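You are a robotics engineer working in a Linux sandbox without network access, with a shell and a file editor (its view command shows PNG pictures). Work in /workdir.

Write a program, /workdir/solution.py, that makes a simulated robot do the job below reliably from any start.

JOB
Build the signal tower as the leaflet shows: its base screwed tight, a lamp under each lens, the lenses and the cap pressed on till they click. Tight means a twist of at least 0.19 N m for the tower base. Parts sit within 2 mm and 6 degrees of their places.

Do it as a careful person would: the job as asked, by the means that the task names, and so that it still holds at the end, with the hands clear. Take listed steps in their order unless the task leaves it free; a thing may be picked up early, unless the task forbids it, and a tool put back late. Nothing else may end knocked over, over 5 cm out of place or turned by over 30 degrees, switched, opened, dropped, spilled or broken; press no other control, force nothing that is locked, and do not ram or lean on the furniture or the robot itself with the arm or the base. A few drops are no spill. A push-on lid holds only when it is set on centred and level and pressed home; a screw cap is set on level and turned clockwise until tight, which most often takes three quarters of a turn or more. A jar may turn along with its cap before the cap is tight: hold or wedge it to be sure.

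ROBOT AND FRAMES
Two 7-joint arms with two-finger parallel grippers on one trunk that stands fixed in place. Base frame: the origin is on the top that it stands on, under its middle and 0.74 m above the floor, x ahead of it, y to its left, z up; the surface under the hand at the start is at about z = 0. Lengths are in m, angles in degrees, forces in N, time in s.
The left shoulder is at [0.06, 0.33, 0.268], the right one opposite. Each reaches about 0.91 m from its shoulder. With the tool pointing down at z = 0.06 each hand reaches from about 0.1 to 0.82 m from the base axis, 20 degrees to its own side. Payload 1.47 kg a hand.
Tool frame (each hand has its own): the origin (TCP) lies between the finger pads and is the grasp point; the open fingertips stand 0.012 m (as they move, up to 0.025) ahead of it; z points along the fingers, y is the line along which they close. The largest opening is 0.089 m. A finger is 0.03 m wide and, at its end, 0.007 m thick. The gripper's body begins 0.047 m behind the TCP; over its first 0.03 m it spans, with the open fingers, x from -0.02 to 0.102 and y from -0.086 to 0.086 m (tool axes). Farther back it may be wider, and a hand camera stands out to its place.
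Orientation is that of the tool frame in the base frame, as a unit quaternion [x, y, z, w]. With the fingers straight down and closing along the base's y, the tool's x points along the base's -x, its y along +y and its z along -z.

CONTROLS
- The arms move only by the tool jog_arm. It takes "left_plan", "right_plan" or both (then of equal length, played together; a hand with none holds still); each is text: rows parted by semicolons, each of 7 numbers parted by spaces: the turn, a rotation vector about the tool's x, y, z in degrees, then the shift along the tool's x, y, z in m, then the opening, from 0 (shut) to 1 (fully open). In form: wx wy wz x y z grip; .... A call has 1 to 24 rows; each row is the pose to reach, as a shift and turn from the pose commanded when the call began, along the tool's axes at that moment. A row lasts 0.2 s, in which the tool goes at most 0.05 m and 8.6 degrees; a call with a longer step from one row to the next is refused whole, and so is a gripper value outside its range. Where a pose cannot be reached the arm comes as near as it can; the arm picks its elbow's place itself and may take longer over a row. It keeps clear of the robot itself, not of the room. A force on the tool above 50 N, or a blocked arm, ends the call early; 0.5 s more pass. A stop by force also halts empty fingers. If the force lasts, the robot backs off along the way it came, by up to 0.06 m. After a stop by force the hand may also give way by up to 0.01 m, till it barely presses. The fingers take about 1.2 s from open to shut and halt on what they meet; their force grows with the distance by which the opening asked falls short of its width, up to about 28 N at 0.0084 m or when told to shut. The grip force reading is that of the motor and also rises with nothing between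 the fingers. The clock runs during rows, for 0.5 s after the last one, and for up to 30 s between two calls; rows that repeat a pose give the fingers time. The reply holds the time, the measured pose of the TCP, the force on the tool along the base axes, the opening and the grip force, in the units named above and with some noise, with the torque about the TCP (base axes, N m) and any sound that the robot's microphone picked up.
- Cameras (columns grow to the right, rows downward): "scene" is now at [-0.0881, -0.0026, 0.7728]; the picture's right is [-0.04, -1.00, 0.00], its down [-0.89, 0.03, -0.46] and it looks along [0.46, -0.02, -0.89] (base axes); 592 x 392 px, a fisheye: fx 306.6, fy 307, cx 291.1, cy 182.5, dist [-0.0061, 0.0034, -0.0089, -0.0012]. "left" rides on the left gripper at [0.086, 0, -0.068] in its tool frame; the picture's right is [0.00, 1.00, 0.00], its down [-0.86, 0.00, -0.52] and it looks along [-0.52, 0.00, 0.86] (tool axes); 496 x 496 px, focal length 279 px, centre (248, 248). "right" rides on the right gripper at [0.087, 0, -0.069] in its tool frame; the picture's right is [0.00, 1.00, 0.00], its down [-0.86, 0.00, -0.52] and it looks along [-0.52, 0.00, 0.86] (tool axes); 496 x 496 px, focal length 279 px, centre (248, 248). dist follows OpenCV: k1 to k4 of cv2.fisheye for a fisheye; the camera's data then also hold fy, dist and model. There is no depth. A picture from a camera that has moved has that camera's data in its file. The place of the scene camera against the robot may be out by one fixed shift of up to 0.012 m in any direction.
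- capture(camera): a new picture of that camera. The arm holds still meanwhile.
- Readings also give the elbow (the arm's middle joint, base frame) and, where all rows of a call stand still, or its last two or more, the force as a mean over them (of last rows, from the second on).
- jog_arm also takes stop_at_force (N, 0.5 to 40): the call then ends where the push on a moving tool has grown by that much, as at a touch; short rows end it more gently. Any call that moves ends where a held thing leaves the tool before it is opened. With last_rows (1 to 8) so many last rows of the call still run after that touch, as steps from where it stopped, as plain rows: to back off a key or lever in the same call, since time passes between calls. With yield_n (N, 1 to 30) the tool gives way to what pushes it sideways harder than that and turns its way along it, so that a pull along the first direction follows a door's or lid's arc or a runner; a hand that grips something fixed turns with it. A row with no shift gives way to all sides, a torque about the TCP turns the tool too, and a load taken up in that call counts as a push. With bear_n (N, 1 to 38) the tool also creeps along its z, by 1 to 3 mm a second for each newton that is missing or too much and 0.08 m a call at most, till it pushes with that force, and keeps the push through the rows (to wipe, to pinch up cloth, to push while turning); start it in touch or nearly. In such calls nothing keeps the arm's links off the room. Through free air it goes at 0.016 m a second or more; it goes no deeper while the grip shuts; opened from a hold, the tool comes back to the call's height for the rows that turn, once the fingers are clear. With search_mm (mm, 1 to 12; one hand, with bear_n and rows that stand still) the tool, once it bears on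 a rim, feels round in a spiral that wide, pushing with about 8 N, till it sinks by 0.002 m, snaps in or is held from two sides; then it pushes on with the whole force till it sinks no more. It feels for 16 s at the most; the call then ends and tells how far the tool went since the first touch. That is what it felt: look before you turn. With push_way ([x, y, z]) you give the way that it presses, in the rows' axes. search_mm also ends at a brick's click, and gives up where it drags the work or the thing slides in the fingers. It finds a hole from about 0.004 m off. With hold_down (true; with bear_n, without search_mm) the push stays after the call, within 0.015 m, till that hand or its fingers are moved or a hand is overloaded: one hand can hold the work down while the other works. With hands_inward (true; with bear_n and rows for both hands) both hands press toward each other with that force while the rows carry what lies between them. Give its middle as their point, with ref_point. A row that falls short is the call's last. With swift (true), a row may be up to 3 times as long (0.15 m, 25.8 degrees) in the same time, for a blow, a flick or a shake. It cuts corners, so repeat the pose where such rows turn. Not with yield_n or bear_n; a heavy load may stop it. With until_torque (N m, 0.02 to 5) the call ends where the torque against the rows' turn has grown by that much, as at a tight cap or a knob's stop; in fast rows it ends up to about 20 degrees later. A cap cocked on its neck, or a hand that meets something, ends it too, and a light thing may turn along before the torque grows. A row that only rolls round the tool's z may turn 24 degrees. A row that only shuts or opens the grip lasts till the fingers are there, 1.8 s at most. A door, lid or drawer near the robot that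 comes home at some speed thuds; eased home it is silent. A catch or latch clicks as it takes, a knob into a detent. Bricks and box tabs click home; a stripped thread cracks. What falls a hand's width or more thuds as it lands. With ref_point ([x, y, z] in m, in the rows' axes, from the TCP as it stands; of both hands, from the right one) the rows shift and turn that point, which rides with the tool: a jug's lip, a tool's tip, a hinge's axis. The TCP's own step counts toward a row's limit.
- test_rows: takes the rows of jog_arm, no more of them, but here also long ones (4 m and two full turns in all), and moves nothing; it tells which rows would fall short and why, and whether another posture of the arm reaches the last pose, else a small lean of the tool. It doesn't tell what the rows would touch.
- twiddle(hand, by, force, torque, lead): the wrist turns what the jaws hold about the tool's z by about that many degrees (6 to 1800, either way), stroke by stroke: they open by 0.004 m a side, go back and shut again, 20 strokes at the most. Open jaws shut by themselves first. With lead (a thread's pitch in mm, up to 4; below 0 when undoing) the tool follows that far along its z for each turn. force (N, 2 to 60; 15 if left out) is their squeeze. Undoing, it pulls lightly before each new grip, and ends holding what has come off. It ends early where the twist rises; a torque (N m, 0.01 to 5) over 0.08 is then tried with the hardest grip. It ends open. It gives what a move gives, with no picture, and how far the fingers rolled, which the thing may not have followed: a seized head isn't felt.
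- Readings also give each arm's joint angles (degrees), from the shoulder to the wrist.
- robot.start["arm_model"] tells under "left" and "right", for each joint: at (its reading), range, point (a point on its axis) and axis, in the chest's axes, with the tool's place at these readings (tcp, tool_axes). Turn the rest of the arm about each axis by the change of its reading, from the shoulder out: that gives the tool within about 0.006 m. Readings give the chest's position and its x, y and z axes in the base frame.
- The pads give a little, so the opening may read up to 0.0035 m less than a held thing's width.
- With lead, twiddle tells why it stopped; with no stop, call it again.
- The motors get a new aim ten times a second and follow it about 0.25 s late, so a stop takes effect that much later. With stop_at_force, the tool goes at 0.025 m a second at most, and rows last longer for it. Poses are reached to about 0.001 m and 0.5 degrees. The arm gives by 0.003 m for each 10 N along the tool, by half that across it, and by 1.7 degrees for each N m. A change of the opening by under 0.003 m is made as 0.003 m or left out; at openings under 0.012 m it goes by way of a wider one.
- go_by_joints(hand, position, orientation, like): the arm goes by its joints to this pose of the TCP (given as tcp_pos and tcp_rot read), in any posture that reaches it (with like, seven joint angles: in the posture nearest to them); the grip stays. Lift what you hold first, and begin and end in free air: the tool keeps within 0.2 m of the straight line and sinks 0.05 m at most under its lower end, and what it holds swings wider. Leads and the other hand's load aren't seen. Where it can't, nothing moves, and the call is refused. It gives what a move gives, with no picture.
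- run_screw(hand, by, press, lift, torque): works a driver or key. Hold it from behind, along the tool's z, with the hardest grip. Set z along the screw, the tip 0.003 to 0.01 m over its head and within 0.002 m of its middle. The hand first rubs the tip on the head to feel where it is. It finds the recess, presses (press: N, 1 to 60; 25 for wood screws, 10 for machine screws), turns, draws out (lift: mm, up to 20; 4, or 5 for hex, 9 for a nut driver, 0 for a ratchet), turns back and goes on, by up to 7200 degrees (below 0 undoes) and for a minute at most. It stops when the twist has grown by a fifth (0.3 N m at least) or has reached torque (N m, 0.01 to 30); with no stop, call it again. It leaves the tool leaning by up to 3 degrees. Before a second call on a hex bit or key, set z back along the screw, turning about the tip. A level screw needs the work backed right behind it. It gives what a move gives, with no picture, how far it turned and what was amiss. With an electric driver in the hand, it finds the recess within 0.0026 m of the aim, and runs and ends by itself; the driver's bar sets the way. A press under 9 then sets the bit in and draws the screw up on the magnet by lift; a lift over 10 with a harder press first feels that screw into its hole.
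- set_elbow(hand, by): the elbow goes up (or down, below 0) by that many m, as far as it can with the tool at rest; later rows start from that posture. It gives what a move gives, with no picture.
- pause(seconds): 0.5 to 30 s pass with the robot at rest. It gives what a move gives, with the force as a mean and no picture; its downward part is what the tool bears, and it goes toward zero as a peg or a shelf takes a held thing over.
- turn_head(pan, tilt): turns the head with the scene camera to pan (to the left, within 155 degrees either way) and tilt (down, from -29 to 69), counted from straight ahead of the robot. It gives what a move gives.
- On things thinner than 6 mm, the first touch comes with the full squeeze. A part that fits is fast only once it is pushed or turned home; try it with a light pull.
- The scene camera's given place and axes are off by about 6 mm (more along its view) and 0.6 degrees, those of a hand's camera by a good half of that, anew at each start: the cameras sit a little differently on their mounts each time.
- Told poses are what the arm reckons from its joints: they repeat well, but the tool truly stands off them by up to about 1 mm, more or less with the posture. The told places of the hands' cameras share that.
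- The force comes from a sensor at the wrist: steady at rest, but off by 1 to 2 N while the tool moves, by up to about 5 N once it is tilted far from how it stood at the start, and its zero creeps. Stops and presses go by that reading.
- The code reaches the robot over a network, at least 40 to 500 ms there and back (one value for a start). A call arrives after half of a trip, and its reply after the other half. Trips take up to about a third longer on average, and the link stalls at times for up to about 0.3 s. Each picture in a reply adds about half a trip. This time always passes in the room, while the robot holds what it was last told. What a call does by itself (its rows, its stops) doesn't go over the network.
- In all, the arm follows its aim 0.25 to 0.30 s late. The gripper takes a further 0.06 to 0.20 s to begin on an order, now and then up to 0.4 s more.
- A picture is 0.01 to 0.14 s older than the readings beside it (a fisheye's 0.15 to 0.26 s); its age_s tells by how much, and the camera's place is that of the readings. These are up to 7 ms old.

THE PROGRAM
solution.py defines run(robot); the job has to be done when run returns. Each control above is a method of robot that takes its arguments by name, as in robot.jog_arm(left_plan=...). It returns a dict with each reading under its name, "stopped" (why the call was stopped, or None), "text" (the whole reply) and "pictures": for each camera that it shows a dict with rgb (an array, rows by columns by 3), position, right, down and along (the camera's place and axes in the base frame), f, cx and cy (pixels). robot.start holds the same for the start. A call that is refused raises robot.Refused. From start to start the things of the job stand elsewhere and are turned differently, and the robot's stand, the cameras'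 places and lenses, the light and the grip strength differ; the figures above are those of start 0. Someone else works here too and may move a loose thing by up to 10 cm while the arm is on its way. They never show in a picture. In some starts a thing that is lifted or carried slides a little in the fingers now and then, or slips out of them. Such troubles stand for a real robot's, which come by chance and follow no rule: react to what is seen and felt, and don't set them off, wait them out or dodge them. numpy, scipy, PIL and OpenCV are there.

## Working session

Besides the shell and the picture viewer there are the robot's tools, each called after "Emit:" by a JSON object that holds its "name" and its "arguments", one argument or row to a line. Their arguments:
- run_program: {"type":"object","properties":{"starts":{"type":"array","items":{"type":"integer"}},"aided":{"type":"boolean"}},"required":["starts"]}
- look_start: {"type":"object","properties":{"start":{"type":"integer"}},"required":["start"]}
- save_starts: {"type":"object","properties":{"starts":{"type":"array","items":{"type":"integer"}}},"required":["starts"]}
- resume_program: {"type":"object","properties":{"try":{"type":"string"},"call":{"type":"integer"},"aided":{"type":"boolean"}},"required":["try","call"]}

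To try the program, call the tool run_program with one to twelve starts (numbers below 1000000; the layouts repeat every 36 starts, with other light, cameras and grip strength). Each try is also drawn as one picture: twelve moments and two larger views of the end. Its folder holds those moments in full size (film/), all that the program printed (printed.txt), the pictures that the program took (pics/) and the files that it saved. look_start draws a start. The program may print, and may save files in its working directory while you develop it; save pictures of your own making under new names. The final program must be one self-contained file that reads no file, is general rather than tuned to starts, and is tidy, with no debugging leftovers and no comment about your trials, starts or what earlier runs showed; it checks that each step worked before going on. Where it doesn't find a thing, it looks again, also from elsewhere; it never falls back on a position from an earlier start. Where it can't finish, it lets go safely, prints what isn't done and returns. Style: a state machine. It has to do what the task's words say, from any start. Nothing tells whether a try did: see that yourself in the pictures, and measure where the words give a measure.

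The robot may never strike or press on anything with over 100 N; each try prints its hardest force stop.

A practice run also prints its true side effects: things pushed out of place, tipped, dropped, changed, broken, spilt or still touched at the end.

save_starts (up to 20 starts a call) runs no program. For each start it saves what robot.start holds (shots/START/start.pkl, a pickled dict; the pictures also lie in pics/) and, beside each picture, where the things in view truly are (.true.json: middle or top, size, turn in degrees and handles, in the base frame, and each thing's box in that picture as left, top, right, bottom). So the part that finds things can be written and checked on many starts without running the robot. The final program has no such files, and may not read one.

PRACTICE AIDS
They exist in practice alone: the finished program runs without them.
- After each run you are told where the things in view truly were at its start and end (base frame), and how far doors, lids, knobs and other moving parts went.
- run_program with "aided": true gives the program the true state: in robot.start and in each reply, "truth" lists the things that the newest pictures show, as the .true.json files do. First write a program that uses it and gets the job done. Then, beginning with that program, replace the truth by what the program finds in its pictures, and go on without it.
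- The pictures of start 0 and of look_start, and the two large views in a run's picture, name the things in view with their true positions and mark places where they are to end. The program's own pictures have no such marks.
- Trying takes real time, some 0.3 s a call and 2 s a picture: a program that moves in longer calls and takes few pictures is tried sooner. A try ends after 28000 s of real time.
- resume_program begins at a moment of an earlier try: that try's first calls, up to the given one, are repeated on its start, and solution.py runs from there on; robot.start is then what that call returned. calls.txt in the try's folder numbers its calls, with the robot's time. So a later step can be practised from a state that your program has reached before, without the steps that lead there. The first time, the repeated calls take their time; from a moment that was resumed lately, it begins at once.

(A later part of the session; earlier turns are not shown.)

```bash
cd /workdir; sed -n 475,730p src/vision.py
```

```text
            sightings += [(view, (number + quarters) % 4, pixel) for number, pixel in foot.seen.items()]

    def errors(v):
        for view in views:
            view.set_mount(v[:6])
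        bolts = Foot(np.r_[v[6:8], 0], v[8]).bolts()
        misses = [view.project(bolts[number]) - pixel for view, number, pixel in sightings]
        return np.r_[np.concatenate(misses), 0.3 * v[:6] / MOUNT_SPREAD]

    fit = least_squares(errors, np.r_[np.zeros(6), first.centre[:2], first.turn], loss="soft_l1",
                        f_scale=0.5, x_scale=np.r_[MOUNT_SPREAD, 0.003, 0.003, 1])
    if np.sqrt(np.mean(fit.fun[:-6] ** 2)) > 0.9:
        return None
    return fit.x[:6], Foot(np.r_[fit.x[6:8], 0], fit.x[8])


# ---------------------------------------------------------------------------- finding parts

def draw(view, part, margin=0):
    """The part's surfaces as this view would show them, and the drawing's top left pixel."""
    height = (view.origin - part.at(0)) @ part.axis
    rims = [(view.project(circle(part.at(s[0]), s[2], part.axis, 24)),
             view.project(circle(part.at(s[1]), s[2], part.axis, 24)), s) for s in part.shape.sections]
    pixels = np.vstack([np.vstack(rim[:2]) for rim in rims])
    corner = np.floor(pixels.min(axis=0)).astype(int) - margin
    size = np.minimum(np.ceil(pixels.max(axis=0)).astype(int) + margin + 1 - corner, 300)
    image = np.zeros(size[::-1], np.uint8)
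    for low, high, section in sorted(rims, key=lambda rim: -abs(sum(rim[2][:2]) / 2 - height)):
        fill_hull(image, np.vstack([low, high]) - corner, section[3])
        if height > section[1]:
            fill_hull(image, high - corner, section[5])
        elif height < section[0]:
            fill_hull(image, low - corner, section[4])
    if part.family == "socket" and height > part.shape.height:
        ring = circle(part.at(part.shape.height), RING_RADIUS + 0.001, part.axis, 24)
        fill_hull(image, view.project(ring) - corner, MIXED)
    return image, corner


def window(image, corner, size, blank):
    """A cut from the image, filled up with blank where it runs over the border."""
    return cv2.warpAffine(image, np.float32([[1, 0, -corner[0]], [0, 1, -corner[1]]]),
                          (int(size[0]), int(size[1])), flags=cv2.INTER_NEAREST, borderValue=blank)


def match(view, sorts, part, reach):
    """Slides the part's drawing over the picture; returns the part where it agrees best.

    Its quality is the agreeing area, with that of its own end face as 1.
    """
    drawing, corner = draw(view, part)
    patch = window(sorts, corner - reach, np.array(drawing.shape[::-1]) + 2 * reach, UNSEEN)
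    scores = sum(cv2.matchTemplate(AGREEMENT[surface][patch], np.float32(drawing == surface),
                                   cv2.TM_CCORR) for surface in np.unique(drawing) if surface)
    _, score, _, shift = cv2.minMaxLoc(scores)
    found = part.moved(view.locate(view.project(part.centre) + shift - reach, part.centre[2]))
    size = part.shape.radius * view.scale(view.locate(view.project(found.centre), part.shape.radius))
    found.quality = score / (np.pi * size ** 2)
    return found


def find_circles(view, image, z, edges, hidden, least):
    """The middles of level circles at this height, best first, each with a score up to 1.

    Each edge is a radius, negative where the image is darker inside it than outside.
    """
    step = 0.001
    reach = int(1.3 * max(view.origin[2] - z, 0.05) / step)
    corner = np.r_[view.origin[:2] - reach * step, z]
    span = np.float32([[0, 0], [1, 0], [1, 1], [0, 1]]) * 20 + reach
    warp = cv2.getPerspectiveTransform(
        span, view.project(corner + np.c_[span, np.zeros(4)] * step).astype(np.float32))
    flags = cv2.INTER_LINEAR | cv2.WARP_INVERSE_MAP
    level = cv2.GaussianBlur(cv2.warpPerspective(image, warp, (2 * reach,) * 2, flags=flags), (0, 0), 0.8)
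    shown = cv2.warpPerspective(np.uint8(~hidden), warp, (2 * reach,) * 2, flags=flags)
    slopes = np.gradient(level)
    weight = cv2.erode(shown, disc(2)) / np.sqrt(slopes[0] ** 2 + slopes[1] ** 2 + 0.03 ** 2)

    half = int(np.abs(edges).max() / step) + 3
    offsets = np.mgrid[-half:half + 1, -half:half + 1]
    distance = np.hypot(*offsets) + 1e-6
    rims = [np.exp(-((distance - abs(edge) / step) / 0.8) ** 2) for edge in edges]
    inward = -sum(np.sign(edge) * rim / rim.sum() for edge, rim in zip(edges, rims)) / len(edges)
    scores = sum(cv2.filter2D(slope * weight, -1, np.float32(inward * offset / distance))
                 for slope, offset in zip(slopes, offsets))
    peaks = np.argwhere((scores > least) & (scores == cv2.dilate(scores, np.ones((15, 15)))))
    return sorted(((scores[row, col], corner + np.array([col, row, 0]) * step) for row, col in peaks),
                  key=lambda found: -found[0])


def find_tops(view, sample, hidden):
    """Upright parts like the sample and at its height, by their round tops."""
    red, _, blue = np.log(view.rgb + 20).transpose(2, 0, 1)
    height, radius = sample.shape.mark
    if sample.family == "socket":
        image, edges = red, (0.0016 - radius, 0.0016 + radius)
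    else:
        image, edges = blue - 0.7 * red, (radius,)
    least = {"socket": 0.45, "cap": 0.55, "lamp": 0.76}[sample.family]
    parts = [Part(sample.kind, sample.centre + top - sample.at(height), quality=score)
             for score, top in find_circles(view, image, sample.at(height)[2], edges, hidden, least)]
    return [part for part in parts if shows_face(view, part)
            and view.share((WHITE,), rings(part.at(height), part.shape.radius + 0.006)) < 0.4]


def on_its_head(view, part):
    """Whether the cap shows its inside, or a lamp its plug; either has a dark ring."""
    if part.family == "socket":
        return False
    radii, darkest = ((0.018,), 0.92) if part.kind == "cap" else ((0.006, 0.0065, 0.007, 0.0075), 0.68)
    grey = view.rgb @ BRIGHTNESS
    middle = view.sample(grey, rings(part.top, 0.2 * part.shape.radius, 0.4 * part.shape.radius))
    ring = np.min([view.sample(grey, rings(part.top, radius)) for radius in radii], axis=0)
    return np.median(ring) < darkest * np.median(middle)


def find_upright(view, hidden):
    """The parts that stand on the table or on a tray and show a round top."""
    parts = []
    for kind in ("lens", "cap", "lamp"):
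        for part in find_tops(view, Part(kind, (TRAY_FLOOR + SHAPES[kind].height) / 2 * UP), hidden):
            if all(apart(part.centre, other.centre) > other.shape.radius + 0.005 for other in parts):
                parts.append(replace(part, axis=-UP) if on_its_head(view, part) else part)
    return parts


def spot(view, part, within):
    """The measured place of an upright part that is expected within this distance, or None."""
    near = [measure(view, found) for found in find_tops(view, part, view.hand)
            if apart(found.centre, part.centre) < within]
    return next((found for found in near if found.quality > LEAST_AGREEMENT), None)


def triangulate(above, aslant, part, within):
    """Like spot, with a second view that gives the part's height too."""
    first = spot(above, part, within)
    if not first:
        return None
    height = part.shape.mark[0]
    top = first.at(height)
    ray = (top - above.origin) / (top - above.origin)[2]
    second = best_of(measure(aslant, first.moved(first.centre + rise * ray))
                     for rise in np.arange(-0.010, 0.0141, 0.002))
    pixels = np.r_[above.project(top), aslant.project(second.at(height))]
    fit = least_squares(lambda point: np.r_[above.project(point), aslant.project(point)] - pixels, top, x_scale=0.001)
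    if second.quality < LEAST_AGREEMENT or np.abs(fit.fun).max() > 4:
        return None
    return replace(second, centre=first.centre - top + fit.x)


def fit_fallen(view, sorts, kind, pixel):
    """The fallen part of this kind that best explains the picture round a pixel."""
    def attempt(axis):
        part = Part(kind, np.zeros(3), axis)
        part.centre = view.locate(pixel, TRAY_FLOOR / 2 + part.half_height)
        return match(view, sorts, part, int(0.015 * view.scale(part.centre)) + 2)

    part = best_of(attempt(heading(angle)) for angle in range(0, 360, 20))
    part = best_of(match(view, sorts, part.moved(part.centre, heading(azimuth(part.axis) + turn)), 3)
                   for turn in range(-16, 17, 4))
    return best_of([part, attempt(-UP)])


def stands_out(view, sorts, part):
    """Whether the part is seen whole and is no sheen, with mostly table or tray round it."""
    if not view.shows(part.outline()).all():
        return False
    size, body = view.scale(part.centre), view.cover(part.outline())
    halo = view.cover(part.outline(), 0.012 * size) & ~view.cover(part.outline(), 0.004 * size)
    around = halo & (sorts != UNSEEN)
    if around.sum() <= 0.5 * halo.sum() or np.isin(sorts[around], (WOOD, YELLOW)).mean() < 0.8:
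        return False
    ground = np.where(np.isin(view.sorts, (DARK, GREY)), 0, view.paleness)[around]
    return part.family == "socket" or view.paleness[body].mean() > np.median(ground) + 0.06


def find_fallen(view, sorts):
    """The parts that lie on their sides or stand on their heads."""
    parts = []
    searches = (("lens", tuple(LENS_COLOURS), 0.014), ("base", (DARK,), 0.016),
                ("cap", (GREY, WHITE), 0.012), ("lamp", (GREY, WHITE), 0.007))
    for kind, own, radius in searches:
        size = radius * view.f / view.origin[2]
        share = cv2.GaussianBlur(np.float32(np.isin(sorts, own)), (0, 0), 0.6 * size)
        share *= cv2.blur(np.float32(np.isin(sorts, own)), (int(8 * size),) * 2) < 0.35
        for _ in range(4):
            _, peak, _, pixel = cv2.minMaxLoc(share)
            if peak < 0.35:
                break
            cv2.circle(share, pixel, int(3 * size), 0, -1)
            part = fit_fallen(view, sorts, kind, pixel)
            if part.quality > (0.4 if kind == "lamp" else 0.25) and stands_out(view, sorts, part):
                parts.append(part)
                sorts[view.cover(part.outline(), 3)] = UNSEEN
    return parts


def blurred_white(view):
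    """The pixels where white is blurred with the yellow of a tray, which would pass for wood."""
    ground = cv2.medianBlur(np.uint8(200 * view.paleness), 2 * int(0.03 * view.f / view.origin[2]) + 1) / 200
    return (view.sorts == WOOD) & (view.paleness > 0.47 + ground / 2) & (view.rgb[..., 0] < GLARE)


def find_parts(view, fixtures, foot):
    """All loose parts that the view shows; fixtures are the outlines of known other things."""
    rows, columns = np.indices(view.hand.shape)
    places = view.locate(np.dstack([columns, rows]), 0.02)
    hidden = view.hand | ~on_table(places)
    hidden |= np.linalg.norm(places - view.origin, axis=2) > 1.5 * view.origin[2]
    for outline in fixtures:
        hidden |= view.cover(outline, 2)
    parts = find_upright(view, hidden)

    sorts = np.where(blurred_white(view), WHITE, view.sorts).astype(np.uint8)
    if foot:
        plate, grey = view.cover(foot.plate(), 3) & np.isin(sorts, (DARK, GREY)), view.rgb @ BRIGHTNESS
        if plate.any():
            sorts[plate & (grey < 1.6 * np.median(grey[plate]))] = WOOD
        for bolt in foot.bolts():
            hidden |= view.cover(circle(bolt, BOLT_RADIUS + 0.003), 1)
    for part in parts:
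        hidden |= view.cover(part.outline(), 0.004 * view.scale(part.centre))
    sorts[hidden] = UNSEEN
    parts += find_fallen(view, sorts)

    for part in parts:
        if part.family == "socket":
            part.identify(see_wall(view, part, [other for other in parts if other is not part]))
    return parts


def see_wall(view, part, others=(), held=False):
    """The area in square millimetres that the view shows of each sort on the part's wall."""
    sorts = np.where(view.hand & (not held), UNSEEN, view.sorts).astype(np.uint8)
    for other in others:
        if np.linalg.norm(other.centre - view.origin) < np.linalg.norm(part.centre - view.origin):
            sorts[view.cover(other.outline(), 2)] = UNSEEN
    drawing, corner = draw(view, part)
    size = 0.001 * view.scale(part.centre)
    wall = cv2.erode(np.uint8(np.isin(drawing, (RIBBED, TINTED))), disc(1.5 * size), borderValue=0) > 0
    counts = np.bincount(window(sorts, corner, drawing.shape[::-1], UNSEEN)[wall], minlength=10)
    return counts / size ** 2


def wall_kind(wall):
    """Tells the base and the lenses apart by what is seen of their wall; "lens" if too little."""
    sort = max(LENS_COLOURS, key=lambda s: wall[s] * (2 if s == RED else 1))
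    seen = wall[:UNSEEN].sum()
    if wall[sort] > max(25, 0.25 * seen):
        return LENS_COLOURS[sort]
    return "base" if seen > 120 else "lens"
```

```bash
cd /workdir && cat src/room.py; sed -n 334,358p src/job.py; cat build.sh tmp/lint.py
```

```text
# ---------------------------------------------------------------------------- the room

CELL, MAP_CORNER, MAP_SIZE = 0.002, np.array([-0.12, -0.72]), (720, 420)
LEAFLET_WIDTH, LEAFLET_DEPTH, LEAFLET_HEIGHT = 0.42, 0.193, 0.265
CLUTTER_HEIGHT = 0.12
MARGINS = {0.003: 100.0, 0.008: 20.0, 0.016: 6.0, 0.028: 2.0}       # what it costs to come this near


def cells(points):
    """The map's column and row under each point."""
    return (np.asarray(points)[..., :2] - MAP_CORNER) / CELL


def lookup(grid, points):
    columns, rows = np.moveaxis(np.round(cells(points)).astype(int), -1, 0)
    return grid[rows.clip(0, MAP_SIZE[0] - 1), columns.clip(0, MAP_SIZE[1] - 1)]


def footprint(points):
    mask = np.zeros(MAP_SIZE, np.uint8)
    fill_hull(mask, cells(points), 1)
    return mask > 0


class Room:
    """What is known of the table: the foot, the tower on it, the loose parts and all else."""

    def __init__(self):
        self.foot = None
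        self.tower = []
        self.parts = []
        rows, columns = np.indices(MAP_SIZE)
        self.places = np.dstack([columns * CELL + MAP_CORNER[0], rows * CELL + MAP_CORNER[1], 0 * rows])
        self.sorts = np.full(MAP_SIZE, UNSEEN, np.uint8)
        self.leaflet = None
        self.yellow = np.zeros(MAP_SIZE, np.uint8)
        self.slant = np.full(MAP_SIZE, 1.2)         # how far from straight down each cell was seen
        self.trays = np.zeros(MAP_SIZE, np.float32)
        self.fixed_heights = np.zeros(MAP_SIZE, np.float32)

    def on_tower(self, kinds):
        """The last of these parts, where it sits once all of them are built on the foot."""
        socket = BASE_SEAT + SPIGOT
        for kind in kinds:
            height = SHAPES.get(kind, SHAPES["lens"]).height
            bottom = socket - (SOCKET_DEPTH if kind == "lamp" else SPIGOT)
            if kind != "lamp":
                socket = bottom + height
        return Part(kinds[-1], self.foot.centre + (bottom + height / 2) * UP)

    def tower_top(self):
        return self.on_tower(self.tower).top[2] if self.tower else STUD_TOP

    def ground(self, point):
        """The height of what a part at this place stands on."""
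        if self.foot and lookup(footprint(self.foot.plate(wider=0.006)), point):
            return PLATE_TOP
        return TRAY_FLOOR if lookup(self.trays, point) else 0.0

    def fixtures(self):
        """The outlines of the things that aren't loose parts."""
        outlines = [column((0, 0), TRUNK_RADIUS, 0.25)]
        outlines += [column(pedestal, PEDESTAL_RADIUS, 0.25) for pedestal in PEDESTALS.values()]
        if self.foot:
            outlines.append(column(self.foot.centre, 0.028 if self.tower else 0.012, self.tower_top()))
        if self.leaflet is not None:
            outlines.append(self.leaflet)
        return outlines

    def chart(self, views):
        """Enters the leaflet and other big things that these views show."""
        places = self.places.reshape(-1, 3)
        for view in views:
            shown = view.shows(places) & (np.linalg.norm(places - view.origin, axis=1) < 1.6 * view.origin[2])
            sorts = np.where(shown, view.sample(view.sorts, places), UNSEEN).reshape(MAP_SIZE)
            news = (self.sorts == UNSEEN) | np.isin(sorts, (WOOD, YELLOW))
            self.sorts[news] = sorts[news]
        self.fixed_heights[:] = 0
        self.chart_leaflet()
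        odd = ~np.isin(self.sorts, (WOOD, YELLOW, UNSEEN)) & (self.fixed_heights == 0)
        odd &= ~np.isin(self.sorts, (DARK, GREY)) & (self.places[..., 0] > 0.15)
        odd = cv2.morphologyEx(np.uint8(odd), cv2.MORPH_CLOSE, disc(0.006 / CELL))
        self.fixed_heights[cv2.morphologyEx(odd, cv2.MORPH_OPEN, disc(0.035 / CELL)) > 0] = CLUTTER_HEIGHT
        self.fixed_heights[footprint(column((0, 0), TRUNK_RADIUS, 0))] = 0.8
        for pedestal in PEDESTALS.values():
            self.fixed_heights[footprint(column(pedestal, PEDESTAL_RADIUS, 0))] = 0.35

    def chart_trays(self, view):
        """Enters the trays' floors and rims, going by the steepest view of each cell."""
        places = (self.places + TRAY_RIM / 2 * UP).reshape(-1, 3)
        slant = np.hypot(*(places - view.origin).T[:2]).reshape(MAP_SIZE) / view.origin[2]
        doubtful = (view.sorts == WOOD) & (view.paleness < 0.48)        # sheen or shadow
        sorts = view.sample(np.where(doubtful, UNSEEN, view.sorts), places).reshape(MAP_SIZE)
        news = (np.isin(sorts, (WOOD, YELLOW)) & view.shows(places).reshape(MAP_SIZE)
                & (slant < np.maximum(self.slant, 0.45)))
        self.yellow[news], self.slant[news] = sorts[news] == YELLOW, slant[news]
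        yellow = cv2.morphologyEx(self.yellow, cv2.MORPH_OPEN, disc(1))
        trays = np.zeros(MAP_SIZE, np.uint8)
        for contour in cv2.findContours(yellow, cv2.RETR_EXTERNAL, cv2.CHAIN_APPROX_SIMPLE)[0]:
            if cv2.contourArea(contour) * CELL ** 2 > 0.008:
                middle, sides, angle = cv2.minAreaRect(contour)
                sides = [min(TRAY_SIDES, key=lambda known: abs(known - side * CELL)) / CELL for side in sides]
                fill_hull(trays, cv2.boxPoints((middle, sides, angle)), 1)
        self.trays = np.float32(np.where(cv2.erode(trays, disc(0.008 / CELL)), TRAY_FLOOR, TRAY_RIM * trays))

    def chart_leaflet(self):
        """The leaflet leans back from a long white edge ahead of the robot."""
        width, band = int(LEAFLET_WIDTH / CELL), 10
        whiteness = np.float32(self.sorts == WHITE) - np.isin(self.sorts, (WOOD, YELLOW))
        pattern = np.float32(np.hstack([-np.ones((width, band)), np.ones((width, band))]))
        _, score, _, (col, row) = cv2.minMaxLoc(cv2.matchTemplate(whiteness, pattern, cv2.TM_CCORR))
        if score < 0.2 * pattern.size:
            return
        corner = self.places[row, col + band] - [0.004, 0.012, 0]
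        self.leaflet = corner + np.array([[t * LEAFLET_DEPTH, y, t * top] for t in np.linspace(0, 1, 8)
                                          for y in np.linspace(0, LEAFLET_WIDTH + 0.024, 12)
                                          for top in (0, LEAFLET_HEIGHT)])
        under = footprint(self.leaflet)
        rise = (self.places[..., 0] - corner[0]) * LEAFLET_HEIGHT / LEAFLET_DEPTH
        self.fixed_heights[under] = np.maximum(rise[under], 0.015)

    def note(self, view):
        """Takes in what a view shows of the trays, the foot and the loose parts; returns the parts seen."""
        self.chart_trays(view)
        self.foot = find_foot(view) or self.foot
        seen = [part for part in find_parts(view, self.fixtures(), self.foot)
                if part.upright or not any(old.upright and part.overlaps(old) for old in self.parts)]
        kept = []
        for old in self.parts:
            same = [part for part in seen if part.overlaps(old)]
            if same and same[0].family == old.family == "socket":
                same[0].identify(same[0].wall + old.wall)
            face = rings(old.top if old.upright else old.centre, 0.3 * old.shape.radius, 0.7 * old.shape.radius)
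            gone = view.shows(face).all() and view.share((WOOD, YELLOW), face) > 0.9
            if not same and not gone:
                kept.append(old)
        for part in seen:
            top = self.ground(part.centre) + 2 * part.half_height
            part.centre = view.locate(view.project(part.top), top) - part.half_height * UP
        self.parts = [part for part in kept + seen if not (self.foot and apart(part.centre, self.foot.centre) < 0.02)]
        return seen

    def forget(self, part):
        self.parts = [other for other in self.parts if apart(other.centre, part.centre) > part.shape.radius]

    def heights(self, without=None, tower=True):
        """The height of what stands on each cell of the map."""
        heights = np.maximum(self.fixed_heights, self.trays)
        things = [(part.outline(), part.top[2] + 0.003) for part in self.parts if part is not without]
        if self.foot:
            things.append((self.foot.plate(), PLATE_TOP))
            things.append((column(self.foot.centre, 0.033, 0), BASE_SEAT))
            if tower:
                things.append((column(self.foot.centre, 0.026, 0), self.tower_top()))
        for outline, top in things:
            under = footprint(outline)
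            heights[under] = np.maximum(heights[under], top)
        if without:
            under = footprint(without.outline())
            heights[under] = np.minimum(heights[under], self.ground(without.centre))
        return heights


class Clearance:
    """Tells how near points come to the things on a map of heights."""

    def __init__(self, heights):
        self.widened = {margin: cv2.dilate(heights, disc(margin / CELL)) for margin in MARGINS}

    def depth(self, points, margin):
        """How far the points would have to rise to keep this distance from all things."""
        return float((lookup(self.widened[margin], points) - points[:, 2]).max())

    def cost(self, points):
        depths = {margin: max(self.depth(points, margin), 0.0) for margin in MARGINS}
        return (sum(MARGINS[margin] * min(depth / 0.004, 1.0) for margin, depth in depths.items())
                + 2000 * depths[min(MARGINS)])

    def choose(self):
        """Picks the next part of the leaflet, and the hand and grasp for it."""
        if len(self.room.tower) == len(LEAFLET):
            return State.MEND if self.unlatched() > 0 and self.suspects else State.FINISH
        socket = self.wanted not in ("lamp", "cap")
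        parts = [part for part in self.room.parts if part.kind == self.wanted or (socket and part.kind == "lens")]
        if not parts:
            return State.SEARCH
        self.count_attempt()
        parts = [part for part in parts if part.kind == self.wanted] or parts
        self.plan = min(map(self.plan_grasp, parts), key=lambda plan: plan.cost)
        return State.APPROACH

    def search(self):
        """Looks at one more place for a part that isn't where it was."""
        places = self.search_places.setdefault(self.wanted, places_round(self.room.foot.centre))
        if not places:
            self.trouble = f"no {self.wanted} was found"
            return State.FINISH
        target = places.pop(0)
        self.use(self.hand_on_side(target))
        self.room.note(self.overlook(target))
        return State.CHOOSE

#!/bin/bash
# build.sh [dev]  -> solution.py
cd /workdir
cat src/vision.py src/room.py src/motion.py src/job.py > tmp/sol.py
cp tmp/sol.py solution.py
if [ "$1" = dev ]; then cat src/dev.py >> solution.py; fi
python3 -c "import ast;ast.parse(open('solution.py').read())" && wc -l solution.py
import ast,re,collections
src=open('/workdir/solution.py').read(); t=ast.parse(src)
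words=collections.Counter(re.findall(r'[A-Za-z_]\w*',re.sub(r'""".*?"""|#.*','',src,flags=0)))
defs=set()
for n in ast.walk(t):
    if isinstance(n,(ast.FunctionDef,ast.ClassDef)): defs.add(n.name)
    if isinstance(n,ast.Name) and isinstance(n.ctx,ast.Store): defs.add(n.id)
    if isinstance(n,ast.Attribute) and isinstance(n.ctx,ast.Store): defs.add(n.attr)
    if isinstance(n,ast.alias): defs.add(n.asname or n.name)
print('once:',sorted(d for d in defs if words[d]<2))
for f in ast.walk(t):
    if isinstance(f,ast.FunctionDef):
        st={n.id for n in ast.walk(f) if isinstance(n,ast.Name) and isinstance(n.ctx,ast.Store)}|{a.arg for a in f.args.args}
        ld={n.id for n in ast.walk(f) if isinstance(n,ast.Name) and isinstance(n.ctx,ast.Load)}
        if st-ld-{'_','self'}: print(f.name,'unused',st-ld-{'_','self'})
print('long:',[(i+1,len(l)) for i,l in enumerate(src.split('\n')) if len(l)>120])
print('no doc:',[f.name for f in ast.walk(t) if isinstance(f,(ast.FunctionDef,ast.ClassDef)) and not ast.get_docstring(f) and f.end_lineno-f.lineno>6])
import builtins
g=set(dir(builtins))|defs|{a.arg for f in ast.walk(t) if isinstance(f,(ast.FunctionDef,ast.Lambda)) for a in f.args.args+[x for x in (f.args.vararg,f.args.kwarg) if x]}|{h.name for h in ast.walk(t) if isinstance(h,ast.ExceptHandler)}
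print('undefined:',{n.id for n in ast.walk(t) if isinstance(n,ast.Name)}-g)
print(len(src.split('\n')))
```

```bash
cd /workdir && ./build.sh && python3 tmp/lint.py && cp solution.py tmp/final_v2.py && rm -rf tmp/src_v2 && cp -r src tmp/src_v2 && grep -nE "open\(|pickle|truth|log\(|start [0-9]|import " solution.py
```

```text
1834 solution.py
once: ['NOTHING', 'approach', 'carry', 'choose', 'finish', 'inspect', 'mend', 'prepare', 'press', 'recover', 'screw', 'search', 'set_down', 'survey']
long: []
no doc: ['State', '__init__', '__init__', '__init__', '__init__']
undefined: set()
1835
14:from dataclasses import astuple, dataclass, field, replace
15:from enum import Enum, auto
16:from itertools import permutations, product
18:import cv2
19:import numpy as np
20:from scipy import ndimage
21:from scipy.optimize import least_squares
22:from scipy.spatial.transform import Rotation
567:    red, _, blue = np.log(view.rgb + 20).transpose(2, 0, 1)
```

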